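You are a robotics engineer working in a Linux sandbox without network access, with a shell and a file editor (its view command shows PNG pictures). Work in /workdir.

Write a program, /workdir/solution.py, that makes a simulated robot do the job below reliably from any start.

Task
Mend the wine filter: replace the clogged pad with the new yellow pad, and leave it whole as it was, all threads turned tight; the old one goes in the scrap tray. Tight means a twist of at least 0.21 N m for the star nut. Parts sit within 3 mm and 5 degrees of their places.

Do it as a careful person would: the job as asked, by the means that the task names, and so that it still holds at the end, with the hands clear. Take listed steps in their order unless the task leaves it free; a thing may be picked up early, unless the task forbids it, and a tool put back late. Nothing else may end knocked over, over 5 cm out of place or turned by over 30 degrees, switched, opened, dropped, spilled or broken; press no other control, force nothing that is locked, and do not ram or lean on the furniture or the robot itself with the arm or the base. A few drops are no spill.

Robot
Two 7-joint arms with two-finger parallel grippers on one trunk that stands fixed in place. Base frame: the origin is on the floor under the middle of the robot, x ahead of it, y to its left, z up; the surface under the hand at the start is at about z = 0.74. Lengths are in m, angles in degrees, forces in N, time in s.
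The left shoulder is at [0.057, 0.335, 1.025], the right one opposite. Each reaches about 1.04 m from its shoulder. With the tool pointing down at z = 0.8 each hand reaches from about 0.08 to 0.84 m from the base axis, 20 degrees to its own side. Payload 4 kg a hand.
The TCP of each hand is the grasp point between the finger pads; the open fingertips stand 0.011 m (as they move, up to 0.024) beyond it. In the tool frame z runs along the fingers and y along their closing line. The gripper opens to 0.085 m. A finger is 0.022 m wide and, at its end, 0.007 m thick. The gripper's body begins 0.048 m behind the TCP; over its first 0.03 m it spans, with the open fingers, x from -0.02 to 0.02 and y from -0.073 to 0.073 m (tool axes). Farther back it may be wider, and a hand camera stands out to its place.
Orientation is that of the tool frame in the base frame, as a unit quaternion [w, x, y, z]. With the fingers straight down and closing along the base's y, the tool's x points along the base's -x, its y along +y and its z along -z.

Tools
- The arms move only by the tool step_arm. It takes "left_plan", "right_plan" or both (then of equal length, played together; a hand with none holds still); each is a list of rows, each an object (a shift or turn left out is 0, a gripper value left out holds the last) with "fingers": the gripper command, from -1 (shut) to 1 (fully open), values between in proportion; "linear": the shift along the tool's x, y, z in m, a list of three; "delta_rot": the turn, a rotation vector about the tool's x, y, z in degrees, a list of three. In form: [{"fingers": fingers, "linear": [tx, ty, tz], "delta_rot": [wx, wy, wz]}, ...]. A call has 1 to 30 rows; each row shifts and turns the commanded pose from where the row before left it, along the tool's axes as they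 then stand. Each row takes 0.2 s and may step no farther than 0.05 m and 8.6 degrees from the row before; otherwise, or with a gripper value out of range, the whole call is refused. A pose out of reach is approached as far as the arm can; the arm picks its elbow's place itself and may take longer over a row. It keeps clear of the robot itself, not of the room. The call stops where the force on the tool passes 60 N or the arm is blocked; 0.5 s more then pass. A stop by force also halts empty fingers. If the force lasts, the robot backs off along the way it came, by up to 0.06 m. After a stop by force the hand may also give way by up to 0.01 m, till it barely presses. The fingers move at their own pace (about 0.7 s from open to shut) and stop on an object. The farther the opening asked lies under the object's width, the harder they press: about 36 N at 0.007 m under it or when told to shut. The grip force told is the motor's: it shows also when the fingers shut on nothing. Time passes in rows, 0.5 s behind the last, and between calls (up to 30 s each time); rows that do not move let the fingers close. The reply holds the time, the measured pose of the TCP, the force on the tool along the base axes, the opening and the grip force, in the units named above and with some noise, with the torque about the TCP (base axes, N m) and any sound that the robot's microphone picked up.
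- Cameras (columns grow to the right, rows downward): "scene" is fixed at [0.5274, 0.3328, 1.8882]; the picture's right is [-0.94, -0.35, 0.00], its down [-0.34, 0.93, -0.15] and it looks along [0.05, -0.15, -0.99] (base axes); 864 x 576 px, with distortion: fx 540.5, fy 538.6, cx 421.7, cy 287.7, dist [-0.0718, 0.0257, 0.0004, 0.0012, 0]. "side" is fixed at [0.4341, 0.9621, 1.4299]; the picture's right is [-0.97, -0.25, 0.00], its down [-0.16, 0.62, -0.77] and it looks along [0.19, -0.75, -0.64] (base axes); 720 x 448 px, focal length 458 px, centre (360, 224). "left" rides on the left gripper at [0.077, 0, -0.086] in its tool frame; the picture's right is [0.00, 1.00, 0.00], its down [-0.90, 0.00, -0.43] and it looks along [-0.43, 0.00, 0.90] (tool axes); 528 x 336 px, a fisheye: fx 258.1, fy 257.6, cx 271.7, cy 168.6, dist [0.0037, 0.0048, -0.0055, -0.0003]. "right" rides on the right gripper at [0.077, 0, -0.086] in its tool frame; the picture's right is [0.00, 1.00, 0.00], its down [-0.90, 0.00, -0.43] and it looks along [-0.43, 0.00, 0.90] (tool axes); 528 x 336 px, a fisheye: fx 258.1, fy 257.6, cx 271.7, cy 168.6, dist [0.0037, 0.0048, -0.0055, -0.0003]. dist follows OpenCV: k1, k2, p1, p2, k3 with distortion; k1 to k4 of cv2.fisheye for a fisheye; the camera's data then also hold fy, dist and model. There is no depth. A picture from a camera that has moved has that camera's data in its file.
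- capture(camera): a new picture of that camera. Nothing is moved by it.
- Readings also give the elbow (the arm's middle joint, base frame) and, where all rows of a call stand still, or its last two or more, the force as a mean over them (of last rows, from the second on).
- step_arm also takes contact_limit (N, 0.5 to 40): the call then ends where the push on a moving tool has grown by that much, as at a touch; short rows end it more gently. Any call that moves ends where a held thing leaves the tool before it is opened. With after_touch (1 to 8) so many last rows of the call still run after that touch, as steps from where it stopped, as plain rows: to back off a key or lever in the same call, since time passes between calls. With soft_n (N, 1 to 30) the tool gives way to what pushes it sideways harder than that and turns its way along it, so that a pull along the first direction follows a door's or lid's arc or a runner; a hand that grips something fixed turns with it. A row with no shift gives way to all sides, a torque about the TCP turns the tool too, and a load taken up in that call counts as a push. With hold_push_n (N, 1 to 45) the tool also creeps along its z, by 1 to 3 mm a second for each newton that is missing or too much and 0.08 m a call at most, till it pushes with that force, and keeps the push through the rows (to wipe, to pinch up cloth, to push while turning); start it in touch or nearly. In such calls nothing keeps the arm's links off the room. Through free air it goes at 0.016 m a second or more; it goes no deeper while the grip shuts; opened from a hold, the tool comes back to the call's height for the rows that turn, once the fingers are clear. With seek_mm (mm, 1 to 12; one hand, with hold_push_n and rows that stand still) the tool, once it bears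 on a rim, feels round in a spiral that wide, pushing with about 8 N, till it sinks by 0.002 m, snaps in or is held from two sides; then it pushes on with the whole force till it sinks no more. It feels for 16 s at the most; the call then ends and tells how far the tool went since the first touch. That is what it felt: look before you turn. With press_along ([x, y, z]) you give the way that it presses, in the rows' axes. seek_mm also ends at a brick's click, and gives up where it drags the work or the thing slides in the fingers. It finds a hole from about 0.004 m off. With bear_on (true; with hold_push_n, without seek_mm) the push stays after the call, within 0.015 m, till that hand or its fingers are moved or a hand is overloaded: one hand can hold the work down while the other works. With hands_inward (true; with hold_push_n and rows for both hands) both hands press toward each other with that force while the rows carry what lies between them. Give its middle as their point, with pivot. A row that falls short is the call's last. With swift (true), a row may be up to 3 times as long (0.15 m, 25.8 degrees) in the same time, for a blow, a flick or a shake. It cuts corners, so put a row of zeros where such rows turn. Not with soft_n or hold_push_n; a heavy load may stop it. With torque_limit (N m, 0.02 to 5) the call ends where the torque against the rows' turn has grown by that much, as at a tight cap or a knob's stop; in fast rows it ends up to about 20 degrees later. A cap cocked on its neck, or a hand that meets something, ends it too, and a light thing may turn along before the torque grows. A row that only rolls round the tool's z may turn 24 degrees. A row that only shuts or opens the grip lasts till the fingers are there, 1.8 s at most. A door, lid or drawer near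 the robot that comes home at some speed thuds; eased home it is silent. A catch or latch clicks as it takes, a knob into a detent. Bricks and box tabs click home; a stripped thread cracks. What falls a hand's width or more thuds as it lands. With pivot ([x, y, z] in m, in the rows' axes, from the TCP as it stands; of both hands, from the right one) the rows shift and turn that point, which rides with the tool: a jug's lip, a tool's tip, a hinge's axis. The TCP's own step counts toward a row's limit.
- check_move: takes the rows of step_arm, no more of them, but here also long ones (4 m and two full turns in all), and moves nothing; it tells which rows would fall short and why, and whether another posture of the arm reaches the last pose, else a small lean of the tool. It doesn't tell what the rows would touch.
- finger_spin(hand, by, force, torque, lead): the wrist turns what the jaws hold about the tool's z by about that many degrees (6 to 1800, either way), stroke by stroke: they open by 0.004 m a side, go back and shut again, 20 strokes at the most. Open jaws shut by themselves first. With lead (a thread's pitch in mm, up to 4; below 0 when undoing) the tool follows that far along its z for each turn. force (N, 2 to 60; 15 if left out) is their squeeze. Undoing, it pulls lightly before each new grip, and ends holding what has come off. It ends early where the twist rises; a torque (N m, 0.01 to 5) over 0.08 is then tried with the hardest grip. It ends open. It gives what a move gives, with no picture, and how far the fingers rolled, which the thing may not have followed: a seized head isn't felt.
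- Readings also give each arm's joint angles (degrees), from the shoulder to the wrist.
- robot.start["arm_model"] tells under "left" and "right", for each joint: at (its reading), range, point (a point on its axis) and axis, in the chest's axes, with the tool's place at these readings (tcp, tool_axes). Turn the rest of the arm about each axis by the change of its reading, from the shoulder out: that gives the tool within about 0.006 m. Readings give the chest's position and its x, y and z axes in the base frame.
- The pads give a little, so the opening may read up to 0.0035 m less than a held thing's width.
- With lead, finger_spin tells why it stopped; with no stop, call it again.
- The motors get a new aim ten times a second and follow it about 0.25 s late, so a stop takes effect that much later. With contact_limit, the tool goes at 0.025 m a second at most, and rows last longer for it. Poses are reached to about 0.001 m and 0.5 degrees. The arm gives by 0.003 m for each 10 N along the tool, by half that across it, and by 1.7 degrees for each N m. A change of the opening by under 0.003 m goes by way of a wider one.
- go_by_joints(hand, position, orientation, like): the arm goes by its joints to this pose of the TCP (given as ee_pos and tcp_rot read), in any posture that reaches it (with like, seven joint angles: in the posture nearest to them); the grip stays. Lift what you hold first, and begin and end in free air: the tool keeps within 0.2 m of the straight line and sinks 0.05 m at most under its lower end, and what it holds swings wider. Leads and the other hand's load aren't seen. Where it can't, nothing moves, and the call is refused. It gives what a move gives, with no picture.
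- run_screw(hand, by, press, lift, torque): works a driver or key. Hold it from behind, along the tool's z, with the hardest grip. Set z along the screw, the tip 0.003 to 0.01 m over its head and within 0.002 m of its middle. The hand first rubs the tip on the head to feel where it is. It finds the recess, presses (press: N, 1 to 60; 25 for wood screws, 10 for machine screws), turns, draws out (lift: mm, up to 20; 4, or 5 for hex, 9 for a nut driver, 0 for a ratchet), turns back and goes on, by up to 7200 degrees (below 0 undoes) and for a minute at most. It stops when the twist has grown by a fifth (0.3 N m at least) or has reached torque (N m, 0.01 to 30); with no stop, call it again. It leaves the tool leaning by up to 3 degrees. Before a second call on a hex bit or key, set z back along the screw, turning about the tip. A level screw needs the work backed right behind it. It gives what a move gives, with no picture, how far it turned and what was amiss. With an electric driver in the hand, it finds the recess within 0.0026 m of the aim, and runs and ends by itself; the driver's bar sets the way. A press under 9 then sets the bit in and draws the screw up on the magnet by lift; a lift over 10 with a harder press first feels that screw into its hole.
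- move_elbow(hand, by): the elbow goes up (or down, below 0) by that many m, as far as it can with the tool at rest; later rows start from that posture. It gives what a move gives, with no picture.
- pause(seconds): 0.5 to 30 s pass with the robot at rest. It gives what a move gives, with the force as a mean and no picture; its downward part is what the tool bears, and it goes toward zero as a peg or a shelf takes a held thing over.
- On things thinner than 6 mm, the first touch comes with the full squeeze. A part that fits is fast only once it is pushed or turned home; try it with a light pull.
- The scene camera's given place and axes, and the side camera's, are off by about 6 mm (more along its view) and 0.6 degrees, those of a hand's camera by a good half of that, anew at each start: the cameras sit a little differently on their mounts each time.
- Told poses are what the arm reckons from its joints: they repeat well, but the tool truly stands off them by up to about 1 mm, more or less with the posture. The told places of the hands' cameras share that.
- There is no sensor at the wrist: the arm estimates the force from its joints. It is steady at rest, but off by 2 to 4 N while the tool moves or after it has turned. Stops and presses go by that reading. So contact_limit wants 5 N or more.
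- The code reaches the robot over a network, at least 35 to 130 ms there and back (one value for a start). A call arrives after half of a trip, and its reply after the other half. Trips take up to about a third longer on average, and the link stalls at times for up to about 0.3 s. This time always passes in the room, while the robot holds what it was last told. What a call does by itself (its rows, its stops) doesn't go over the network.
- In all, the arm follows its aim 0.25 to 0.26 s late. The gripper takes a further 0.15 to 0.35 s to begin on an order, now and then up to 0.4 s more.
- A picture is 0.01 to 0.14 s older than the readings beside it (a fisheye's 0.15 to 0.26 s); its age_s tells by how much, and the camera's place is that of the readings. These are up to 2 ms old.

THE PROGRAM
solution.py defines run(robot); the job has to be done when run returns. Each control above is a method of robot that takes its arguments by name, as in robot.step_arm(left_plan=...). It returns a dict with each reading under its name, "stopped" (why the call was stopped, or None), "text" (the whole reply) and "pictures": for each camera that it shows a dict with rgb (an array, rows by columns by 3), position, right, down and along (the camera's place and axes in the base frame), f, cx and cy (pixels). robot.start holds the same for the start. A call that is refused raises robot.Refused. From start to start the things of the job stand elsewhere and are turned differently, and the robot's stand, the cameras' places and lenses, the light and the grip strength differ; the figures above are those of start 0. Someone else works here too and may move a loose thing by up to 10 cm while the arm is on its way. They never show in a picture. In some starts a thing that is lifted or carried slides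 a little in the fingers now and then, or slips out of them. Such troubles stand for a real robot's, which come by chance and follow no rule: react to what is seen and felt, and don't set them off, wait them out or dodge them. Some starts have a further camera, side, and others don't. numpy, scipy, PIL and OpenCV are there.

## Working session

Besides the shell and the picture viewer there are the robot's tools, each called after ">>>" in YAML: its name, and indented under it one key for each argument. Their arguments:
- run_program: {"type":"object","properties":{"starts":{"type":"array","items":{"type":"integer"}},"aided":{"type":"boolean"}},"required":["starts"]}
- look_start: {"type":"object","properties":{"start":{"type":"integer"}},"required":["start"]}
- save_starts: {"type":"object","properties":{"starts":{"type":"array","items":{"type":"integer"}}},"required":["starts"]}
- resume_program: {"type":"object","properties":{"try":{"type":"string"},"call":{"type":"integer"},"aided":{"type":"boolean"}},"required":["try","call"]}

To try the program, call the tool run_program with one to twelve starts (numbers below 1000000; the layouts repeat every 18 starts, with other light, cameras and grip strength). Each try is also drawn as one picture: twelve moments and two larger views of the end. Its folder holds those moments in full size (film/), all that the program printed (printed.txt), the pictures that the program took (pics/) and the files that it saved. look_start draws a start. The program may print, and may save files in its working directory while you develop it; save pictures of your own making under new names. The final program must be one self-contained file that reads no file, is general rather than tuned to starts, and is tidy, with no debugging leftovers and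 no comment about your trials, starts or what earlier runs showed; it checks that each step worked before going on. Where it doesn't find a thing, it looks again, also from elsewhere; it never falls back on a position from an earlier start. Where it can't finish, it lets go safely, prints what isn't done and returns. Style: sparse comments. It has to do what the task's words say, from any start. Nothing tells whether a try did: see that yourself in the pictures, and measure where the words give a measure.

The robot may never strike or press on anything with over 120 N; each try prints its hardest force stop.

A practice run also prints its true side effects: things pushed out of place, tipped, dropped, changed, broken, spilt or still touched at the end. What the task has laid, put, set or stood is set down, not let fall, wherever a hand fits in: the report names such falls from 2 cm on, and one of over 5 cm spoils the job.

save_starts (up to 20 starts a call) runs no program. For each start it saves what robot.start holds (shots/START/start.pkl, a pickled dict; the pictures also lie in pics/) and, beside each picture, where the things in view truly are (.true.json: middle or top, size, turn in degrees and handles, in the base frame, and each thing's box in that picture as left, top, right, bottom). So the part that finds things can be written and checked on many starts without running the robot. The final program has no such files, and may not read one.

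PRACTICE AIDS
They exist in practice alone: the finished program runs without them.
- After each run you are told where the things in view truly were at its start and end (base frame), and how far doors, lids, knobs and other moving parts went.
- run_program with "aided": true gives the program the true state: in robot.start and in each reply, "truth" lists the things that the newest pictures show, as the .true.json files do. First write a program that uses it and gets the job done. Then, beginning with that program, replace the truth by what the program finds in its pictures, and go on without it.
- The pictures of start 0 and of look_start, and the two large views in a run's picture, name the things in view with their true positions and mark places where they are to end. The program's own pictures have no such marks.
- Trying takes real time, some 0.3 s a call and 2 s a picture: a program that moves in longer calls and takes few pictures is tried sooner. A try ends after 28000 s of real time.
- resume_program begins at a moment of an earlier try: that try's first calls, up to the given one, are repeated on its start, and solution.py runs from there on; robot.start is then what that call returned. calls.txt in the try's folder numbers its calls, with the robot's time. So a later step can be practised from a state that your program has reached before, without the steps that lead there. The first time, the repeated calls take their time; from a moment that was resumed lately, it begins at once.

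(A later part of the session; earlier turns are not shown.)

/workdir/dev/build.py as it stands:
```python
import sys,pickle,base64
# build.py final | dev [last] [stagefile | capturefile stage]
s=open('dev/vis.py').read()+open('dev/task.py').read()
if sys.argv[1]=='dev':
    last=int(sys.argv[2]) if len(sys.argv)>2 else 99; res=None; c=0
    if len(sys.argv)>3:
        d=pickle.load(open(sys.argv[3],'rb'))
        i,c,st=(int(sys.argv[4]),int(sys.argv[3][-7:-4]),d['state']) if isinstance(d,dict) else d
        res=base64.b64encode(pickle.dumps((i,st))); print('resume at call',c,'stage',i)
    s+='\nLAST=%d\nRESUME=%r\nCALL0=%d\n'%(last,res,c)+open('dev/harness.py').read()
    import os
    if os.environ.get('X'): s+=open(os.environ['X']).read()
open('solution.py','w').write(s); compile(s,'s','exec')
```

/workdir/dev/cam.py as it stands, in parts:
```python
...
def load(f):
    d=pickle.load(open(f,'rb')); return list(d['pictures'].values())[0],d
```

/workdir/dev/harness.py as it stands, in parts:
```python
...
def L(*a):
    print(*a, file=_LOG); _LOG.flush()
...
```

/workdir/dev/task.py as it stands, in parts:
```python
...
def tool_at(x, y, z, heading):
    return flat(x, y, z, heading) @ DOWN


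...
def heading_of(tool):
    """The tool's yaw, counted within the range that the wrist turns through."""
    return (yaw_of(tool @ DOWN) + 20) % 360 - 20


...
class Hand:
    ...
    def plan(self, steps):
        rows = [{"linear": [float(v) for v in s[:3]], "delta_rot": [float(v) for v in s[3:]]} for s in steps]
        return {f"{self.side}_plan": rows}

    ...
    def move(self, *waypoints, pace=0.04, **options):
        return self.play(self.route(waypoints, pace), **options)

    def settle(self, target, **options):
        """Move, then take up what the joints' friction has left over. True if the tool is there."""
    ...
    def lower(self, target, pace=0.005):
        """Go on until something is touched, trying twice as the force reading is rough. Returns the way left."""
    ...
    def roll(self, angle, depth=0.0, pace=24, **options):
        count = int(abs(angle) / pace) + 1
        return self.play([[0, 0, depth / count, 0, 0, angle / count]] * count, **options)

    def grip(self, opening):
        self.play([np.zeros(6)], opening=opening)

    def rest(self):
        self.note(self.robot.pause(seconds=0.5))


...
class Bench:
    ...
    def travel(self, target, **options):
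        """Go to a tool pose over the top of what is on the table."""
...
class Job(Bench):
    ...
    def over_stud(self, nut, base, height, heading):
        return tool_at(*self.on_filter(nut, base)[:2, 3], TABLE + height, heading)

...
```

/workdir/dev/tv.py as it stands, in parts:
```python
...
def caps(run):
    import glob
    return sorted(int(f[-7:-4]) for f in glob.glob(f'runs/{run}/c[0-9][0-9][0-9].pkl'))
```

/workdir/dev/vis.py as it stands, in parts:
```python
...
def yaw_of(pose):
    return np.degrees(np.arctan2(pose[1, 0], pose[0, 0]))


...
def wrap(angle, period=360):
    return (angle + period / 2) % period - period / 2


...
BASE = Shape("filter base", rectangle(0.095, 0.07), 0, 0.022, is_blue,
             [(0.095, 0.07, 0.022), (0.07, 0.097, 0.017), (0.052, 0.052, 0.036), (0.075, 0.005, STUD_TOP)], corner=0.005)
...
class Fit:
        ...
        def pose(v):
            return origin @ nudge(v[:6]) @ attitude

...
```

```bash
cd /workdir && cat > dev/t12.py <<'E'
from tv import *
import re
for s in (16,0,5,1,3,6,8,9):
    run=f'013_start{s}'; n0=pickle.load(open(f'runs/{run}/stage11.pkl','rb'))[1]
    out=[]
    for n in caps(run):
        if n<=n0: continue
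        d=pickle.load(open(f'runs/{run}/c{n:03d}.pkl','rb')); t=d['truth']
        b=[x for x in t if x['name']=='red filter plate']; nu=[x for x in t if x['name']=='star nut' and x['centre'][2]>0.8]
        if b and nu: out.append('%d:z%.0f r%.0f'%(n,nu[0]['centre'][2]*1e3,wrap(nu[0]['yaw']-b[0]['yaw'])))
    print(s,' | '.join(out), b[0]['centre'])
print(nu)
E
python3 dev/t12.py; grep -v "^$" runs/013_start16/calls.txt | tail -8 | cut -c1-250; ls runs/013_start16 | grep -v pkl
```

```text
16 333:z843 r-81 | 340:z827 r-22 | 347:z826 r38 | 354:z825 r98 | 361:z824 r158 | 368:z823 r-143 | 375:z822 r-82 | 382:z821 r-22 | 387:z821 r-154 | 390:z821 r-180 [0.611, 0.193, 0.786]
0 338:z843 r-97 | 346:z827 r-36 | 353:z826 r24 | 360:z825 r84 | 367:z824 r144 | 374:z823 r-157 | 381:z822 r-96 | 388:z821 r-36 | 393:z821 r159 | 396:z821 r156 [0.713, 0.2, 0.786]
5 361:z847 r-75 | 369:z827 r-14 | 376:z826 r45 | 383:z825 r105 | 390:z824 r165 | 397:z823 r-135 | 404:z822 r-75 | 411:z821 r-15 | 416:z821 r150 | 419:z821 r176 [0.658, 0.18, 0.786]
1 332:z843 r-93 | 340:z827 r-33 | 347:z826 r27 | 354:z825 r87 | 361:z824 r147 | 368:z823 r-153 | 375:z822 r-93 | 382:z821 r-33 | 387:z821 r162 | 390:z821 r170 [0.657, 0.099, 0.786]
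3 317:z843 r-96 | 324:z827 r-36 | 331:z826 r24 | 338:z825 r84 | 345:z824 r144 | 352:z823 r-156 | 359:z822 r-96 | 366:z821 r-36 | 371:z821 r169 | 374:z821 r172 [0.695, 0.156, 0.786]
6 359:z843 r-97 | 367:z827 r-38 | 374:z826 r23 | 381:z825 r82 | 388:z824 r142 | 395:z823 r-158 | 402:z822 r-98 | 409:z821 r-37 | 414:z821 r-170 | 417:z821 r178 [0.672, 0.11, 0.786]
8 338:z843 r-96 | 345:z827 r-36 | 352:z826 r23 | 359:z825 r82 | 366:z824 r143 | 373:z823 r-158 | 380:z822 r-98 | 387:z821 r-38 | 392:z821 r176 | 395:z821 r172 [0.671, 0.108, 0.786]
9 336:z843 r-131 | 344:z827 r-72 | 351:z826 r-12 | 358:z825 r48 | 365:z824 r108 | 372:z823 r168 | 379:z822 r-132 | 386:z821 r-72 | 391:z821 r134 | 394:z821 r111 [0.687, 0.173, 0.786]
[{'name': 'star nut', 'centre': [0.717, 0.238, 0.821], 'size': [0.033, 0.029, 0.026], 'yaw': -4.0, 'tilt': 0, 'foot_top_z': [0.807, 0.834]}]
385 725.9 s finger_spin
386 727.0 s pause
387 727.0 s capture
388 777.5 s finger_spin
389 778.6 s pause
390 778.7 s capture
391 780.0 s step_arm
392 781.4 s step_arm
calls.txt
film
film.png
log.txt
pics
printed.txt
solution.py
```

```bash
cd /workdir && cat > dev/x1.py <<'E'

def tr(tag, job):
    job.hand.rest(); t=job.robot.pause(seconds=0.5); job.robot.capture(camera='left'); T=_TRUTH[0]
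    b=[x for x in T if x['name']=='red filter plate']; nu=[x for x in T if x['name']=='star nut' and x['centre'][2]>0.8]
    L('   >>', tag, 'T', np.round(t['left_wrist_torque'],3), 'nut', nu and (nu[0]['centre'], nu[0]['yaw']), 'plate', b and (b[0]['centre'], b[0]['yaw']), 'head %.1f' % heading_of(job.hand.pose))
def exp(self, nut):
    hand=self.hand
    hand.roll(-300, hand.pose[2,3]-0.839); hand.grip(0)
    tr('gripped', self)
    hand.roll(60, 0.0002); tr('60', self)
    for i in range(22):
        hand.roll(8, pace=4); tr('step%d'%i, self)
Job.screw_on=exp
E
X=dev/x1.py python3 dev/build.py dev 11 runs/013_start16/c382.pkl 11
```

```text
resume at call 382 stage 11
```

>>> resume_program:
  try: "013_start16"
  call: 382
  aided: true

```text
start 16: the program ran to its end; ended at 745 s after 98 calls; force stops 0; side effects: fi nut0 is still touched; picture: runs/014_start16/film.png
truly, at the start (base frame, m): filter base middle [0.596, 0.187, 0.78], turned -96.0 degrees; yellow pad middle [0.569, 0.474, 0.764], turned -87.0 degrees; red filter plate middle [0.61, 0.186, 0.786], turned -96.0 degrees; white pad middle [0.61, 0.186, 0.794], turned -96.0 degrees; filter head middle [0.61, 0.186, 0.832], turned -96.0 degrees; star nut middle [0.618, 0.256, 0.821], turned -96.0 degrees; star nut middle [0.602, 0.116, 0.821], turned -96.0 degrees; clogged pad middle [0.61, 0.186, 0.778], turned -96.0 degrees; scrap top [0.625, -0.152, 0.744], turned -68.0 degrees; scrap tray middle [0.625, -0.152, 0.751], turned -68.0 degrees
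truly, at the end (base frame, m): filter base middle [0.601, 0.185, 0.78], turned -110.0 degrees; yellow pad middle [0.614, 0.179, 0.778], turned -110.0 degrees; red filter plate middle [0.614, 0.179, 0.786], turned -110.0 degrees; white pad middle [0.614, 0.179, 0.794], turned -110.0 degrees; filter head middle [0.614, 0.18, 0.833], turned -111.0 degrees; star nut middle [0.638, 0.247, 0.821], turned 61.0 degrees; star nut middle [0.517, 0.009, 0.753], turned -96.0 degrees; clogged pad middle [0.628, -0.155, 0.746], turned -68.0 degrees; scrap top [0.626, -0.154, 0.744], turned -68.0 degrees; pad board middle [0.644, 0.478, 0.751], turned -87.0 degrees; muslin middle [0.4, -0.533, 0.759], its own corners [[0.305, -0.573, 0.741], [0.348, -0.5, 0.741], [0.453, -0.508, 0.741], [0.394, -0.604, 0.742]], 23% lying open; wine filter leaflet middle [0.942, 0.139, 0.873], turned -84.0 degrees; blue glass cloth middle [0.576, -0.557, 0.76], its own corners [[0.573, -0.56, 0.741], [0.62, -0.44, 0.758], [0.628, -0.485, 0.771], [0.477, -0.613, 0.741]], 22% lying open; scrap tray middle [0.626, -0.154, 0.751], turned -68.0 degrees
END 1325.2469522953033
```

```bash
cd /workdir && grep -E ">>|roll<" runs/014_start16/log.txt | sed -E 's/<exp<carry_out//' | cut -c1-200
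```

```text
  #384 roll<exp t662/1053 (618.2 254.9 838.2|2.64 t0.5) j7 -148 F[0.5 0.8 0. ] T0.05 w41.1/0  
   >> gripped T [-0.07  0.09  0.03] nut ([0.618, 0.256, 0.821], -118.0) plate ([0.611, 0.187, 0.786], -96.0) head 2.6
  #389 roll<exp t667/1062 (617.9 254.2 837.8|-57.49 t0.5) j7 -106 F[-1.1 -2.1  5.3] T0.08 w28.5/34  
   >> 60 T [ 0.27 -0.39  0.04] nut ([0.618, 0.256, 0.821], -178.0) plate ([0.611, 0.187, 0.786], -96.0) head 302.8
  #393 roll<exp t670/1071 (617.7 254.1 837.8|-65.50 t0.4) j7 -100 F[ 0.  -3.8  5.1] T0.24 w28.5/35  
   >> step0 T [ 0.04 -0.34  0.08] nut ([0.618, 0.256, 0.821], 174.0) plate ([0.611, 0.187, 0.786], -96.0) head 294.5
  #397 roll<exp t674/1080 (617.6 254.1 837.8|-73.49 t0.4) j7 -93 F[ 0.  -2.4  3.2] T0.18 w28.5/35  
   >> step1 T [ 0.22 -0.26  0.17] nut ([0.618, 0.256, 0.821], 166.0) plate ([0.611, 0.187, 0.786], -96.0) head 286.5
  #401 roll<exp t677/1090 (617.5 254.1 837.8|-81.24 t0.4) j7 -86 F[-1.5 -5.   3.7] T0.24 w28.5/35  
   >> step2 T [ 0.53 -0.21  0.18] nut ([0.618, 0.256, 0.821], 158.0) plate ([0.611, 0.187, 0.786], -96.0) head 278.8
  #405 roll<exp t681/1098 (617.1 254.3 837.7|-89.35 t0.3) j7 -79 F[-1.5 -4.6  7.4] T0.33 w28.5/34  
   >> step3 T [ 0.67 -0.46  0.19] nut ([0.618, 0.256, 0.821], 150.0) plate ([0.611, 0.187, 0.786], -96.0) head 270.6
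  #409 roll<exp t684/1109 (616.9 254.3 837.7|-97.22 t0.3) j7 -72 F[-4.2 -6.8  9.9] T0.13 w28.5/35  
   >> step4 T [ 0.54 -0.63  0.19] nut ([0.618, 0.256, 0.821], 143.0) plate ([0.611, 0.187, 0.786], -96.0) head 262.6
  #413 roll<exp t688/1120 (616.8 254.4 837.5|-105.21 t0.3) j7 -66 F[-2.5 -5.5  4.4] T0.31 w28.5/35  
   >> step5 T [ 0.62 -0.41  0.25] nut ([0.618, 0.256, 0.821], 135.0) plate ([0.611, 0.187, 0.786], -96.0) head 254.6
  #417 roll<exp t691/1131 (616.7 254.7 837.3|-113.26 t0.3) j7 -59 F[-3.1 -7.3  5.3] T0.23 w28.5/35  
   >> step6 T [ 0.3  -0.46  0.18] nut ([0.618, 0.256, 0.821], 127.0) plate ([0.611, 0.187, 0.786], -96.0) head 246.6
  #421 roll<exp t695/1143 (616.8 255.0 836.9|-121.18 t0.1) j7 -52 F[-3.4 -4.5  4.8] T0.37 w28.5/35  
   >> step7 T [ 0.22 -0.23  0.03] nut ([0.618, 0.256, 0.821], 119.0) plate ([0.611, 0.187, 0.786], -97.0) head 238.7
  #425 roll<exp t698/1155 (617.1 255.6 836.6|-129.18 t0.3) j7 -46 F[-5.  -1.6  6.8] T0.39 w28.5/35  
   >> step8 T [ 0.76 -0.31  0.42] nut ([0.618, 0.257, 0.821], 111.0) plate ([0.611, 0.187, 0.786], -97.0) head 230.7
  #429 roll<exp t701/1168 (617.9 256.6 836.3|-137.29 t0.2) j7 -39 F[-0.1  0.5 -1.9] T0.41 w28.5/35  
   >> step9 T [ 0.86 -0.41  0.29] nut ([0.618, 0.257, 0.821], 103.0) plate ([0.61, 0.187, 0.786], -97.0) head 222.7
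  #433 roll<exp t705/1180 (617.9 257.4 836.0|-145.09 t0.5) j7 -32 F[-2.9  2.   4.7] T0.37 w28.9/34  
   >> step10 T [ 0.63 -0.76  0.41] nut ([0.619, 0.258, 0.821], 96.0) plate ([0.61, 0.187, 0.786], -98.0) head 214.8
  #437 roll<exp t708/1192 (618.4 257.5 835.3|-153.04 t0.5) j7 -26 F[-0.6  1.9  9.8] T0.39 w28.9/35  
   >> step11 T [ 1.1  -0.65  0.31] nut ([0.618, 0.258, 0.821], 88.0) plate ([0.61, 0.187, 0.786], -98.0) head 206.9
  #441 roll<exp t712/1204 (618.6 257.9 834.5|-160.89 t0.5) j7 -19 F[0.  5.2 7.9] T0.53 w28.9/35  
   >> step12 T [ 0.23 -0.48  0.34] nut ([0.618, 0.258, 0.821], 80.0) plate ([0.61, 0.188, 0.786], -98.0) head 199.0
  #445 roll<exp t715/1215 (619.0 258.1 834.4|-168.75 t0.3) j7 -12 F[3.2 3.1 1.6] T0.76 w28.9/35  
   >> step13 T [ 0.6  -0.62  0.44] nut ([0.618, 0.259, 0.821], 72.0) plate ([0.61, 0.188, 0.786], -98.0) head 190.9
  #449 roll<exp t718/1226 (619.4 258.2 834.6|-176.44 t0.6) j7 -5 F[5.5 3.3 5.8] T0.60 w28.9/34  
   >> step14 T [ 1.15 -0.64  0.24] nut ([0.618, 0.259, 0.821], 64.0) plate ([0.609, 0.188, 0.786], -98.0) head 182.7
  #453 roll<exp t722/1237 (619.2 258.3 834.4|175.18 t0.3) j7 1 F[ 0.8  1.5 -1.1] T0.52 w28.9/35  
   >> step15 T [ 1.27 -0.58  0.52] nut ([0.619, 0.259, 0.821], 56.0) plate ([0.609, 0.189, 0.786], -99.0) head 175.1
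  #457 roll<exp t725/1249 (619.5 258.2 834.2|167.37 t0.4) j7 8 F[ 2.   3.1 -1.7] T0.76 w28.9/35  
   >> step16 T [-0.02 -0.32  0.29] nut ([0.62, 0.259, 0.821], 48.0) plate ([0.609, 0.189, 0.786], -99.0) head 167.1
  #461 roll<exp t729/1260 (619.9 258.5 834.7|159.38 t0.3) j7 15 F[2.  6.3 5.3] T0.81 w28.9/35  
   >> step17 T [ 0.84 -1.31  0.39] nut ([0.622, 0.259, 0.821], 39.0) plate ([0.61, 0.189, 0.786], -101.0) head 159.0
  #465 roll<exp t732/1274 (619.4 259.8 833.3|151.04 t0.6) j7 22 F[0.1 3.9 7.3] T0.67 w28.5/34  
   >> step18 T [ 1.26 -0.69  0.56] nut ([0.624, 0.258, 0.821], 32.0) plate ([0.61, 0.188, 0.786], -102.0) head 151.0
  #469 roll<exp t736/1287 (619.4 260.5 833.2|143.17 t0.0) j7 28 F[ 5.4  3.3 -4.5] T0.49 w28.9/35  
   >> step19 T [ 0.61 -0.51  0.4 ] nut ([0.627, 0.255, 0.821], 24.0) plate ([0.61, 0.186, 0.787], -104.0) head 143.3
  #473 roll<exp t739/1301 (619.9 261.0 833.6|135.70 t0.5) j7 34 F[ 3.6  4.5 -0.6] T0.41 w28.9/34  
   >> step20 T [ 0.88 -0.87  0.35] nut ([0.63, 0.252, 0.821], 19.0) plate ([0.611, 0.183, 0.786], -107.0) head 135.2
  #477 roll<exp t742/1316 (619.6 261.6 834.2|127.18 t0.2) j7 42 F[ 2.6  4.6 -3.9] T0.29 w28.5/35  
   >> step21 T [ 0.93 -0.54  0.28] nut ([0.638, 0.246, 0.821], 60.0) plate ([0.614, 0.179, 0.786], -110.0) head 126.8
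```

```bash
cd /workdir && cat > dev/x1.py <<'E'

def tr(tag, job):
    t=job.robot.pause(seconds=1.0); job.robot.capture(camera='left'); T=_TRUTH[0]
    b=[x for x in T if x['name']=='red filter plate']; nu=[x for x in T if x['name']=='star nut' and x['centre'][2]>0.8 and x['centre'][1]>0.2]
    L('   >>', tag, 'T', np.round(t['left_wrist_torque'],3), 'nut', nu and (nu[0]['centre'], nu[0]['yaw']), 'plate', b and (b[0]['centre'], b[0]['yaw']), 'head %.1f' % heading_of(job.hand.pose))
def exp(self, nut):
    hand=self.hand; base=self.where[BASE]; level=0.099
    heading = (yaw_of(base) + 10) % 60 + 110
    self.travel(self.over_stud(nut, base, level + 0.04, heading), opening=0.045)
    hand.settle(self.over_stud(nut, base, level + 0.03, heading))
    hand.lower(self.over_stud(nut, base, level, heading))
    hand.settle(self.over_stud(nut, base, level, heading))
    tr('start', self)
    for ang in (12, 24, 36, 48):
        hand.grip(0); tr('gripped', self)
        hand.roll(ang, pace=3); tr('turned %d'%ang, self)
        hand.grip(0.041); tr('open', self)
        T=_TRUTH[0]; y=[x for x in T if x['name']=='star nut' and x['centre'][1]>0.2][0]['yaw']
        h=heading_of(hand.pose); hand.settle(self.over_stud(nut, base, level, h+wrap(y-h,60)))
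    hand.grip(0); tr('gripped', self)
    for i in range(14):
        hand.roll(-6, pace=3); tr('undo%d'%i, self)
Job.take_nut_off=exp
E
X=dev/x1.py python3 dev/build.py dev 1 runs/013_start16/stage01.pkl
```

```text
resume at call 17 stage 1
```

>>> resume_program:
  try: "013_start16"
  call: 17
  aided: true

```text
start 16: the program ran to its end; ended at 128 s after 96 calls; force stops 0; side effects: fi nut0 is still touched; picture: runs/015_start16/film.png
truly, at the start (base frame, m): filter base middle [0.596, 0.187, 0.78], turned -96.0 degrees; yellow pad middle [0.569, 0.474, 0.764], turned -87.0 degrees; red filter plate middle [0.61, 0.186, 0.786], turned -96.0 degrees; white pad middle [0.61, 0.186, 0.794], turned -96.0 degrees; filter head middle [0.61, 0.186, 0.832], turned -96.0 degrees; star nut middle [0.618, 0.256, 0.821], turned -96.0 degrees; star nut middle [0.602, 0.116, 0.821], turned -96.0 degrees; clogged pad middle [0.61, 0.186, 0.778], turned -96.0 degrees; scrap top [0.625, -0.152, 0.744], turned -68.0 degrees; scrap tray middle [0.625, -0.152, 0.751], turned -68.0 degrees
truly, at the end (base frame, m): filter base middle [0.596, 0.187, 0.78], turned -96.0 degrees; yellow pad middle [0.569, 0.474, 0.764], turned -87.0 degrees; red filter plate middle [0.61, 0.186, 0.786], turned -96.0 degrees; white pad middle [0.61, 0.186, 0.794], turned -96.0 degrees; filter head middle [0.61, 0.186, 0.832], turned -96.0 degrees; star nut middle [0.618, 0.256, 0.821], turned -70.0 degrees; star nut middle [0.602, 0.116, 0.821], turned -96.0 degrees; clogged pad middle [0.61, 0.186, 0.778], turned -96.0 degrees; scrap top [0.625, -0.152, 0.744], turned -68.0 degrees; pad board middle [0.644, 0.478, 0.751], turned -87.0 degrees; muslin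 middle [0.4, -0.533, 0.759], its own corners [[0.305, -0.573, 0.741], [0.348, -0.5, 0.741], [0.453, -0.508, 0.741], [0.394, -0.604, 0.742]], 23% lying open; wine filter leaflet middle [0.942, 0.139, 0.873], turned -84.0 degrees; blue glass cloth middle [0.576, -0.557, 0.76], its own corners [[0.573, -0.56, 0.741], [0.62, -0.44, 0.758], [0.628, -0.485, 0.771], [0.477, -0.613, 0.741]], 22% lying open; scrap tray middle [0.625, -0.152, 0.751], turned -68.0 degrees
END 323.79654002189636
```

```bash
cd /workdir && grep -E ">>|roll<" runs/015_start16/log.txt | sed -E 's/<exp<carry_out//' | cut -c1-200
```

```text
   >> start T [-0.17  0.28  0.05] nut ([0.618, 0.256, 0.821], -96.0) plate ([0.61, 0.186, 0.786], -96.0) head 143.9
   >> gripped T [-0.03  0.25  0.05] nut ([0.618, 0.256, 0.821], -96.0) plate ([0.61, 0.186, 0.786], -96.0) head 143.9
  #30 roll<exp t42/60 (617.0 255.2 839.9|131.99 t0.2) j7 32 F[ 0.2 -2.3 -0.3] T0.23 w28.5/35  
   >> turned 12 T [-0.06  0.37 -0.03] nut ([0.618, 0.256, 0.821], -108.0) plate ([0.61, 0.186, 0.786], -96.0) head 132.0
   >> open T [-0.05  0.21 -0.04] nut ([0.618, 0.256, 0.821], -108.0) plate ([0.61, 0.186, 0.786], -96.0) head 131.8
   >> gripped T [ 0.   -0.01 -0.08] nut ([0.618, 0.256, 0.821], -108.0) plate ([0.61, 0.186, 0.786], -96.0) head 131.8
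  #40 roll<exp t52/94 (617.0 255.7 839.4|108.96 t0.1) j7 51 F[ 3.6  1.6 -0.5] T0.56 w28.9/35  
   >> turned 24 T [-0.26  0.44  0.27] nut ([0.618, 0.256, 0.821], -131.0) plate ([0.61, 0.186, 0.786], -96.0) head 109.0
   >> open T [-0.17  0.4   0.01] nut ([0.618, 0.256, 0.821], -131.0) plate ([0.61, 0.186, 0.786], -96.0) head 108.0
   >> gripped T [-0.53  0.42  0.02] nut ([0.618, 0.256, 0.821], -131.0) plate ([0.61, 0.186, 0.786], -96.0) head 109.0
  #50 roll<exp t64/129 (617.4 256.3 839.0|74.15 t0.2) j7 81 F[ 4.4  0.7 -3. ] T0.76 w31.4/35  
   >> turned 36 T [-0.63 -0.09  0.26] nut ([0.618, 0.256, 0.821], -153.0) plate ([0.61, 0.186, 0.786], -96.0) head 74.2
   >> open T [-0.44  0.62 -0.13] nut ([0.618, 0.256, 0.821], -153.0) plate ([0.61, 0.186, 0.786], -96.0) head 73.0
   >> gripped T [-0.91  0.45 -0.2 ] nut ([0.618, 0.256, 0.821], -153.0) plate ([0.61, 0.186, 0.786], -96.0) head 87.1
  #60 roll<exp t77/164 (616.6 255.2 839.1|39.26 t0.2) j7 110 F[ 0.2 -0.1 -3.4] T-0.19 w31.1/35  
   >> turned 48 T [-0.68  0.02 -0.32] nut ([0.618, 0.256, 0.821], -153.0) plate ([0.61, 0.186, 0.786], -96.0) head 39.3
   >> open T [-0.72  0.37 -0.1 ] nut ([0.618, 0.256, 0.821], -153.0) plate ([0.61, 0.186, 0.786], -96.0) head 39.2
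   >> gripped T [-0.98  0.27 -0.36] nut ([0.618, 0.256, 0.821], -153.0) plate ([0.61, 0.186, 0.786], -96.0) head 27.1
  #72 roll<exp t88/192 (617.2 255.3 839.4|31.69 t0.3) j7 117 F[ 0.1  6.7 -2. ] T-0.90 w28.9/34  
   >> undo0 T [-0.64  0.89 -0.37] nut ([0.618, 0.256, 0.821], -149.0) plate ([0.61, 0.186, 0.786], -96.0) head 31.7
  #75 roll<exp t91/202 (617.2 255.4 839.2|37.70 t0.3) j7 112 F[ 0.8  4.7 -1.7] T-0.81 w29.2/34  
   >> undo1 T [-0.43  0.91 -0.61] nut ([0.618, 0.256, 0.821], -144.0) plate ([0.61, 0.186, 0.786], -96.0) head 37.7
  #78 roll<exp t94/211 (617.2 255.4 839.1|44.05 t0.1) j7 106 F[ 0.3  2.1 -3.4] T-0.86 w29.2/35  
   >> undo2 T [-0.76 -0.07 -0.64] nut ([0.618, 0.256, 0.821], -138.0) plate ([0.61, 0.186, 0.786], -96.0) head 44.0
  #81 roll<exp t97/221 (617.3 255.6 838.8|49.90 t0.2) j7 101 F[-1.6  3.2 -1.4] T-0.70 w29.2/35  
   >> undo3 T [-0.59  0.1  -0.46] nut ([0.618, 0.256, 0.821], -132.0) plate ([0.61, 0.186, 0.786], -96.0) head 49.9
  #84 roll<exp t100/230 (617.3 255.6 838.6|56.31 t0.3) j7 95 F[ 1.6  3.2 -2.6] T-0.49 w28.9/35  
   >> undo4 T [-0.54  1.08 -0.25] nut ([0.618, 0.256, 0.821], -125.0) plate ([0.61, 0.186, 0.786], -96.0) head 56.3
  #87 roll<exp t103/240 (617.2 255.6 838.5|62.26 t0.2) j7 90 F[ 2.5  0.  -2. ] T-0.39 w28.9/35  
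   >> undo5 T [-0.33  0.2  -0.1 ] nut ([0.618, 0.256, 0.821], -118.0) plate ([0.61, 0.186, 0.786], -96.0) head 62.3
  #90 roll<exp t106/250 (617.3 255.6 838.5|68.49 t0.1) j7 85 F[-1.7  1.7 -2.6] T-0.33 w28.9/35  
   >> undo6 T [-0.51 -0.05 -0.38] nut ([0.618, 0.256, 0.821], -112.0) plate ([0.61, 0.186, 0.786], -96.0) head 68.5
  #93 roll<exp t109/262 (617.2 255.6 838.5|74.73 t0.1) j7 80 F[ 2.2  1.1 -3.4] T-0.10 w28.9/35  
   >> undo7 T [-0.68  0.43 -0.01] nut ([0.618, 0.256, 0.821], -106.0) plate ([0.61, 0.186, 0.786], -96.0) head 74.7
  #96 roll<exp t112/271 (617.2 255.6 838.5|80.67 t0.3) j7 74 F[ 1.7  1.5 -3.8] T0.09 w28.5/35  
   >> undo8 T [-0.47  0.34 -0.16] nut ([0.618, 0.256, 0.821], -100.0) plate ([0.61, 0.186, 0.786], -96.0) head 80.7
  #99 roll<exp t115/281 (617.2 255.6 838.5|86.92 t0.2) j7 69 F[ 0.9  1.  -2.5] T-0.17 w28.5/35  
   >> undo9 T [-0.41  0.52 -0.12] nut ([0.618, 0.256, 0.821], -94.0) plate ([0.61, 0.186, 0.786], -96.0) head 86.9
  #102 roll<exp t118/288 (617.1 255.6 838.5|92.75 t0.2) j7 64 F[ 1.6  1.3 -1. ] T0.04 w28.5/35  
   >> undo10 T [-0.29  0.45  0.  ] nut ([0.618, 0.256, 0.821], -88.0) plate ([0.61, 0.186, 0.786], -96.0) head 92.8
  #105 roll<exp t121/296 (617.1 255.6 838.6|99.08 t0.2) j7 59 F[ 1.2  1.2 -2.6] T-0.08 w28.5/35  
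   >> undo11 T [-0.38  0.38 -0.07] nut ([0.618, 0.256, 0.821], -81.0) plate ([0.61, 0.186, 0.786], -96.0) head 99.1
  #108 roll<exp t123/305 (617.1 255.6 838.6|104.86 t0.2) j7 54 F[ 0.2  0.6 -2. ] T-0.02 w28.5/35  
   >> undo12 T [-0.03  0.13 -0.11] nut ([0.618, 0.256, 0.821], -76.0) plate ([0.61, 0.186, 0.786], -96.0) head 104.9
  #111 roll<exp t126/315 (617.1 255.6 838.6|110.68 t0.3) j7 49 F[-1.4  0.6 -2.6] T-0.05 w28.5/34  
   >> undo13 T [-0.12  0.36 -0.07] nut ([0.618, 0.256, 0.821], -70.0) plate ([0.61, 0.186, 0.786], -96.0) head 110.7
```

```bash
cd /workdir && cat > dev/x1.py <<'E'

def tr(tag, job):
    t=job.robot.pause(seconds=0.5); job.robot.capture(camera='left'); T=_TRUTH[0]
    b=[x for x in T if x['name']=='red filter plate']; nu=[x for x in T if x['name']=='star nut' and x['centre'][2]>0.8 and x['centre'][1]>0.2]
    L('   >>', tag, 'T', np.round(t['left_wrist_torque'],3), 'nut', nu[0]['centre'], 'past7 %.0f' % ((-22 - (nu[0]['yaw']-b[0]['yaw'])) % 360), 'plate', b and (b[0]['centre'], b[0]['yaw']), 'head %.1f' % heading_of(job.hand.pose))
    return nu[0]
def exp(self, nut):
    hand=self.hand
    hand.roll(-300, hand.pose[2,3]-0.839)
    def regrip(heading):
        n=tr('open', self); h=heading+wrap(n['yaw']-heading,60)
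        hand.roll(heading_of(hand.aim)-h); hand.settle(tool_at(*n['centre'][:2], 0.839, h)); hand.grip(0)
    for lim,pace,head in ((0.3,4,290),(0.4,4,230),(0.4,8,290),(0.5,4,230),(0.4,4,290)):
        regrip(head)
        hand.roll(200, pace=pace, torque_limit=lim); tr('limit %.2f pace %d'%(lim,pace), self)
        hand.grip(0.043)
        regrip(100)
        hand.roll(-100); hand.grip(0.043)
Job.screw_on=exp
E
X=dev/x1.py python3 dev/build.py dev 11 runs/013_start16/c382.pkl 11
```

```text
resume at call 382 stage 11
```

>>> resume_program:
  try: "013_start16"
  call: 382
  aided: true

```text
start 16: the program ran to its end; ended at 795 s after 87 calls; force stops 0; side effects: none; picture: runs/016_start16/film.png
truly, at the start (base frame, m): filter base middle [0.596, 0.187, 0.78], turned -96.0 degrees; yellow pad middle [0.569, 0.474, 0.764], turned -87.0 degrees; red filter plate middle [0.61, 0.186, 0.786], turned -96.0 degrees; white pad middle [0.61, 0.186, 0.794], turned -96.0 degrees; filter head middle [0.61, 0.186, 0.832], turned -96.0 degrees; star nut middle [0.618, 0.256, 0.821], turned -96.0 degrees; star nut middle [0.602, 0.116, 0.821], turned -96.0 degrees; clogged pad middle [0.61, 0.186, 0.778], turned -96.0 degrees; scrap top [0.625, -0.152, 0.744], turned -68.0 degrees; scrap tray middle [0.625, -0.152, 0.751], turned -68.0 degrees
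truly, at the end (base frame, m): filter base middle [0.592, 0.196, 0.78], turned -99.0 degrees; yellow pad middle [0.606, 0.192, 0.778], turned -99.0 degrees; red filter plate middle [0.606, 0.192, 0.786], turned -99.0 degrees; white pad middle [0.606, 0.192, 0.794], turned -99.0 degrees; filter head middle [0.605, 0.192, 0.832], turned -100.0 degrees; star nut middle [0.617, 0.263, 0.821], turned -151.0 degrees; star nut middle [0.517, 0.009, 0.753], turned -96.0 degrees; clogged pad middle [0.628, -0.155, 0.746], turned -68.0 degrees; scrap top [0.626, -0.154, 0.744], turned -68.0 degrees; pad board middle [0.644, 0.478, 0.751], turned -87.0 degrees; muslin middle [0.4, -0.533, 0.759], its own corners [[0.305, -0.573, 0.741], [0.348, -0.5, 0.741], [0.453, -0.508, 0.741], [0.394, -0.604, 0.742]], 23% lying open; wine filter leaflet middle [0.942, 0.139, 0.873], turned -84.0 degrees; blue glass cloth middle [0.576, -0.557, 0.76], its own corners [[0.573, -0.56, 0.741], [0.62, -0.44, 0.758], [0.628, -0.485, 0.771], [0.477, -0.613, 0.741]], 22% lying open; scrap tray middle [0.626, -0.154, 0.751], turned -68.0 degrees
END 436.0977020263672
```

```bash
cd /workdir && grep -E ">>|roll<|grip<" runs/016_start16/log.txt | sed -E 's/<exp<carry_out//' | cut -c1-200
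```

```text
  #384 roll<exp t662/8 (617.8 254.9 838.5|2.64 t0.2) j7 -149 F[0.4 0.7 0. ] T0.06 w41.1/0  
  #385 tr<regrip<exp t663/9 (618.0 255.1 838.1|2.52 t0.2) j7 -148 F[0.2 0.9 0.3] T0.05 w41.1/0  
   >> open T [-0.13  0.02  0.05] nut [0.618, 0.256, 0.821] past7 0 plate ([0.611, 0.187, 0.786], -96.0) head 2.6
  #387 roll<regrip<exp t665/13 (617.9 255.0 838.1|34.91 t0.1) j7 -176 F[-0.6  2.5 -0.1] T-0.06 w41.1/0  ['left hand out of reach, approached as far as the arm can: row 2 (row 2: joint 7 at its end (1 
  #389 grip<regrip<exp t670/19 (617.5 255.3 839.4|-58.15 t0.3) j7 -84 F[-3.7 -2.7  4. ] T0.27 w28.5/34  
  #390 roll<exp t677/45 (617.3 255.1 838.7|-175.76 t0.2) j7 31 F[-3.3 -3.3  7.7] T-0.11 w28.5/34  
  #391 roll<exp t681/65 (617.4 256.4 837.1|155.04 t0.3) j7 60 F[-0.4  2.7  1.6] T0.26 w28.5/35 stopped in row 9 (left hand): the torque grew by the amount asked; the commanded pose is now the measured
   >> limit 0.30 pace 4 T [-0.28  0.46  0.42] nut [0.618, 0.257, 0.821] past7 146 plate ([0.611, 0.188, 0.786], -97.0) head 155.0
  #394 grip<exp t683/82 (616.8 256.9 836.2|154.82 t0.3) j7 60 F[0.4 0.6 0.2] T0.07 w43.7/0  
  #395 tr<regrip<exp t684/86 (616.7 256.7 835.9|154.82 t0.2) j7 60 F[ 0.1  0.6 -0.1] T0.06 w43.7/0  
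   >> open T [-0.06 -0.08  0.06] nut [0.618, 0.257, 0.821] past7 130 plate ([0.611, 0.188, 0.786], -97.0) head 154.8
  #397 roll<regrip<exp t686/93 (617.7 256.6 837.4|110.27 t0.1) j7 91 F[ 0.4  2.2 -0.4] T0.06 w43.7/0  
  #400 grip<regrip<exp t689/106 (617.5 257.2 838.5|110.78 t0.3) j7 91 F[ 0.7  1.3 -3.1] T0.15 w31.1/35  
  #401 roll<exp t691/115 (617.0 256.5 839.1|-149.40 t0.4) j7 0 F[-2.4 -0.6 -1. ] T0.12 w28.5/35  
  #402 grip<exp t693/118 (618.2 257.7 839.3|-149.26 t0.4) j7 0 F[1.9 1.  0.6] T0.04 w43.3/0  
  #403 tr<regrip<exp t694/119 (618.1 257.7 839.3|-149.26 t0.4) j7 0 F[1.9 1.3 0.7] T0.10 w43.3/0  
   >> open T [-0.17  0.27  0.1 ] nut [0.618, 0.257, 0.821] past7 30 plate ([0.611, 0.187, 0.786], -97.0) head 210.7
  #405 roll<regrip<exp t694/121 (618.1 257.7 839.3|-149.26 t0.4) j7 0 F[1.8 1.5 0.5] T0.11 w43.3/0  
  #409 grip<regrip<exp t699/128 (617.7 256.8 838.6|-148.90 t0.0) j7 0 F[1.8 0.6 0.7] T-0.02 w28.5/36  
  #410 roll<exp t701/135 (617.7 256.8 838.6|-165.86 t0.0) j7 16 F[-0.2 -1.6  0.6] T0.24 w28.5/35 stopped in row 5 (left hand): the torque grew by the amount asked; the commanded pose is now the measur
   >> limit 0.40 pace 4 T [ 0.15 -0.13  0.32] nut [0.618, 0.257, 0.821] past7 47 plate ([0.611, 0.187, 0.786], -97.0) head 194.1
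  #413 grip<exp t703/142 (617.7 256.8 838.6|-165.86 t0.0) j7 16 F[-0.2 -0.8  0. ] T0.32 w43.3/0  
  #414 tr<regrip<exp t704/143 (617.7 256.8 838.6|-165.86 t0.0) j7 16 F[-0.1 -0.8  0.5] T0.30 w43.3/0  
   >> open T [ 0.15 -0.18  0.3 ] nut [0.618, 0.257, 0.821] past7 47 plate ([0.611, 0.187, 0.786], -97.0) head 194.1
  #416 roll<regrip<exp t706/147 (617.8 257.2 838.9|73.90 t0.4) j7 88 F[ 0.4  0.2 -2.2] T0.06 w43.3/0  
  #418 grip<regrip<exp t709/152 (617.6 257.3 839.0|74.31 t0.2) j7 88 F[-1.1  1.7 -2.6] T-0.05 w28.5/34  
  #419 roll<exp t711/158 (617.1 256.8 839.2|174.50 t0.2) j7 30 F[-3.2 -2.  -0.1] T0.20 w28.5/34  
  #420 grip<exp t712/161 (617.2 256.7 839.4|174.27 t0.2) j7 30 F[ 0.  -2.5 -0.2] T0.17 w43.3/0  
  #421 tr<regrip<exp t713/162 (617.1 256.8 839.2|174.27 t0.2) j7 30 F[-0.2 -2.4 -0.3] T0.18 w43.3/0  
   >> open T [ 0.28 -0.01  0.18] nut [0.618, 0.257, 0.821] past7 307 plate ([0.611, 0.187, 0.786], -97.0) head 174.3
  #423 roll<regrip<exp t716/167 (617.9 257.3 838.6|-65.92 t0.2) j7 -80 F[-1.4  0.4 -3. ] T0.06 w43.3/0  
  #425 grip<regrip<exp t719/172 (617.6 257.2 839.3|-66.08 t0.1) j7 -80 F[-3.2 -1.3 -2.6] T0.01 w28.5/35  
  #426 roll<exp t728/205 (617.5 256.9 838.4|96.49 t0.3) j7 99 F[ 3.2  0.  -4. ] T0.24 w28.5/35 stopped in row 26 (left hand): the torque grew by the amount asked; the commanded pose is now the measure
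   >> limit 0.40 pace 8 T [-1.    0.33  0.33] nut [0.618, 0.258, 0.821] past7 144 plate ([0.61, 0.187, 0.786], -97.0) head 96.5
  #429 grip<exp t730/218 (617.8 256.7 838.4|96.16 t0.3) j7 99 F[1.1 0.4 1.1] T0.07 w43.7/0  
  #430 tr<regrip<exp t731/222 (617.7 256.8 838.4|96.16 t0.3) j7 99 F[0.8 0.7 1. ] T0.05 w43.7/0  
   >> open T [-0.3  -0.03  0.05] nut [0.618, 0.258, 0.821] past7 133 plate ([0.61, 0.187, 0.786], -97.0) head 96.2
  #432 roll<regrip<exp t732/226 (617.9 256.8 838.8|107.82 t0.3) j7 89 F[0.1 0.6 3.1] T0.17 w43.7/0  
  #434 grip<regrip<exp t734/234 (617.3 257.7 839.1|107.98 t0.1) j7 89 F[ 0.7 -0.5  5.4] T0.18 w30.3/35  
  #435 roll<exp t736/242 (617.1 257.1 839.4|-152.23 t0.4) j7 6 F[-1.2 -0.2  3. ] T-0.09 w28.5/35  
  #436 grip<exp t738/244 (617.5 258.3 838.7|-151.98 t0.2) j7 6 F[1.7 0.1 2.2] T0.11 w43.3/0  
  #437 tr<regrip<exp t739/245 (617.6 257.9 839.1|-151.98 t0.1) j7 6 F[2.2 0.4 2.4] T0.13 w43.7/0  
   >> open T [-0.09  0.08  0.13] nut [0.618, 0.258, 0.821] past7 33 plate ([0.61, 0.187, 0.786], -97.0) head 208.0
  #439 roll<regrip<exp t740/247 (617.6 257.9 839.0|-151.98 t0.1) j7 6 F[2.  0.1 2.3] T0.15 w43.7/0  
  #441 grip<regrip<exp t742/252 (617.9 257.5 839.2|-152.12 t0.2) j7 6 F[ 2.  -1.1  3.2] T0.12 w28.5/35  
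  #442 roll<exp t751/281 (617.7 258.5 838.2|90.81 t0.3) j7 114 F[ 0.2 -0.9  1.4] T0.10 w28.9/34  
  #443 roll<exp t758/311 (618.5 260.2 834.7|8.83 t0.2) j7 175 F[ 1.1  5.  -0.3] T0.48 w29.2/36  
   >> limit 0.50 pace 4 T [-0.65 -0.23  0.31] nut [0.617, 0.261, 0.821] past7 229 plate ([0.607, 0.19, 0.786], -99.0) head 8.8
  #446 grip<exp t761/328 (618.8 260.7 835.8|8.72 t0.3) j7 175 F[-0.2  2.4 -3.6] T-0.10 w43.3/0  
  #447 tr<regrip<exp t762/334 (618.6 260.9 835.4|8.72 t0.2) j7 175 F[-0.2  2.7 -3.7] T-0.14 w43.3/0  
   >> open T [-0.55  0.25 -0.14] nut [0.617, 0.262, 0.82] past7 208 plate ([0.606, 0.192, 0.786], -99.0) head 8.7
  #449 roll<regrip<exp t764/343 (618.1 257.8 839.4|91.13 t0.1) j7 117 F[1.3 1.9 0.4] T0.03 w42.9/0  
  #451 grip<regrip<exp t766/353 (616.3 262.5 838.1|90.65 t0.5) j7 118 F[-0.6  0.4 -1.9] T-0.18 w30.0/34  
  #452 roll<exp t768/361 (616.2 262.4 838.3|-169.09 t0.3) j7 25 F[-4.8  1.8  1.4] T0.13 w28.9/35  
  #453 grip<exp t770/364 (616.3 262.3 838.4|-169.09 t0.3) j7 25 F[0.3 0.9 1.3] T0.04 w43.7/0  
  #454 tr<regrip<exp t771/365 (616.2 262.4 838.2|-169.09 t0.3) j7 25 F[0.4 0.9 1.3] T0.09 w43.7/0  
   >> open T [ 0.12 -0.16  0.09] nut [0.617, 0.263, 0.821] past7 49 plate ([0.606, 0.192, 0.786], -99.0) head 190.9
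  #456 roll<regrip<exp t774/370 (617.1 261.9 839.0|-50.16 t0.2) j7 -91 F[-0.6  1.3 -1.2] T0.01 w43.7/0  
  #458 grip<regrip<exp t776/373 (616.2 262.4 839.2|-49.90 t0.1) j7 -91 F[-2.9  1.8 -0.2] T-0.07 w28.5/35  
  #459 roll<exp t783/394 (616.9 262.6 838.3|-133.95 t0.3) j7 -9 F[-0.8 -3.2  4.6] T0.16 w28.5/35 stopped in row 22 (left hand): the torque grew by the amount asked; the commanded pose is now the measu
   >> limit 0.40 pace 4 T [ 0.85 -0.15  0.08] nut [0.617, 0.263, 0.821] past7 132 plate ([0.606, 0.192, 0.786], -99.0) head 226.1
  #462 grip<exp t786/404 (617.1 262.6 838.9|-133.69 t0.1) j7 -9 F[ 0.3 -1.5  2.7] T0.04 w43.7/0  
  #463 tr<regrip<exp t787/409 (617.0 262.7 838.9|-133.69 t0.1) j7 -9 F[ 0.1 -1.1  3.1] T0.10 w43.7/0  
   >> open T [ 0.41 -0.25  0.1 ] nut [0.617, 0.263, 0.821] past7 129 plate ([0.606, 0.192, 0.786], -99.0) head 226.3
  #465 roll<regrip<exp t789/417 (617.3 263.0 838.8|109.79 t0.1) j7 67 F[-0.6 -2.6  2.5] T0.02 w43.7/0  
  #467 grip<regrip<exp t791/424 (615.8 263.1 838.4|110.36 t0.4) j7 67 F[-5.2 -2.5  7.9] T0.00 w28.9/35  
  #468 roll<exp t793/431 (615.5 262.1 838.5|-149.87 t0.7) j7 4 F[-3.8 -1.8  3.2] T0.07 w28.9/34  
  #469 grip<exp t795/436 (615.6 262.0 838.6|-149.87 t0.7) j7 4 F[ 0.6 -0.6  3.5] T0.05 w43.7/0  
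```

```bash
cd /workdir && cat > dev/x1.py <<'E'

def tr(job):
    t=job.robot.pause(seconds=0.5); job.robot.capture(camera='left'); T=_TRUTH[0]
    b=[x for x in T if x['name']=='red filter plate'][0]; nu=[x for x in T if x['name']=='star nut' and x['centre'][2]>0.8 and x['centre'][1]>0.2][0]
    return nu, (-22 - (nu['yaw']-b['yaw'])) % 360, t['left_wrist_torque'][2], b['yaw'], t['left_ee_pos']
def exp(self, nut):
    hand=self.hand
    hand.move(tool_at(*hand.pose[:2,3],0.839,170))
    n,a,_,_,_=tr(self)
    for step in (105,15,15,20,25,30,35,40,45,-20,-25,-25,-25,-25,-25,25,25,25,30,35):
        h=170+wrap(n['yaw']-170,60)
        hand.settle(tool_at(*n['centre'][:2], 0.839, h)); hand.grip(0)
        hand.roll(step, pace=6); tm=self.robot.step_arm(**hand.plan([np.zeros(6)]))['left_wrist_torque'][2]
        n,a1,t1,y1,p=tr(self); w=hand.opening
        hand.grip(0.043); n,a2,t2,y2,p2=tr(self)
        L('   >> step',step,'from',a,'loaded',a1,'open',a2,'T %.2f %.2f %.2f diff %.2f'%(tm,t1,t2,t1-t2),'plate',y1,y2,'w %.1f'%(w*1e3),n['centre'],p,p2); a=a2
Job.screw_on=exp
E
X=dev/x1.py python3 dev/build.py dev 11 runs/013_start16/c382.pkl 11
```

```text
resume at call 382 stage 11
```

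>>> resume_program:
  try: "013_start16"
  call: 382
  aided: true

```text
start 16: the program ran to its end; ended at 852 s after 190 calls; force stops 0; side effects: none; picture: runs/017_start16/film.png
truly, at the start (base frame, m): filter base middle [0.596, 0.187, 0.78], turned -96.0 degrees; yellow pad middle [0.569, 0.474, 0.764], turned -87.0 degrees; red filter plate middle [0.61, 0.186, 0.786], turned -96.0 degrees; white pad middle [0.61, 0.186, 0.794], turned -96.0 degrees; filter head middle [0.61, 0.186, 0.832], turned -96.0 degrees; star nut middle [0.618, 0.256, 0.821], turned -96.0 degrees; star nut middle [0.602, 0.116, 0.821], turned -96.0 degrees; clogged pad middle [0.61, 0.186, 0.778], turned -96.0 degrees; scrap top [0.625, -0.152, 0.744], turned -68.0 degrees; scrap tray middle [0.625, -0.152, 0.751], turned -68.0 degrees
truly, at the end (base frame, m): filter base middle [0.598, 0.199, 0.78], turned -101.0 degrees; yellow pad middle [0.612, 0.195, 0.778], turned -101.0 degrees; red filter plate middle [0.612, 0.195, 0.786], turned -100.0 degrees; white pad middle [0.611, 0.195, 0.794], turned -101.0 degrees; filter head middle [0.61, 0.195, 0.832], turned -101.0 degrees; star nut middle [0.624, 0.265, 0.821], turned 82.0 degrees; star nut middle [0.517, 0.009, 0.753], turned -96.0 degrees; clogged pad middle [0.628, -0.155, 0.746], turned -68.0 degrees; scrap top [0.626, -0.154, 0.744], turned -68.0 degrees; pad board middle [0.644, 0.478, 0.751], turned -87.0 degrees; muslin middle [0.4, -0.533, 0.759], its own corners [[0.305, -0.573, 0.741], [0.348, -0.5, 0.741], [0.453, -0.508, 0.741], [0.394, -0.604, 0.742]], 23% lying open; wine filter leaflet middle [0.942, 0.139, 0.873], turned -84.0 degrees; blue glass cloth middle [0.576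, -0.557, 0.76], its own corners [[0.573, -0.56, 0.741], [0.62, -0.44, 0.758], [0.628, -0.485, 0.771], [0.477, -0.613, 0.741]], 22% lying open; scrap tray middle [0.626, -0.154, 0.751], turned -68.0 degrees
END 777.2018301486969
```

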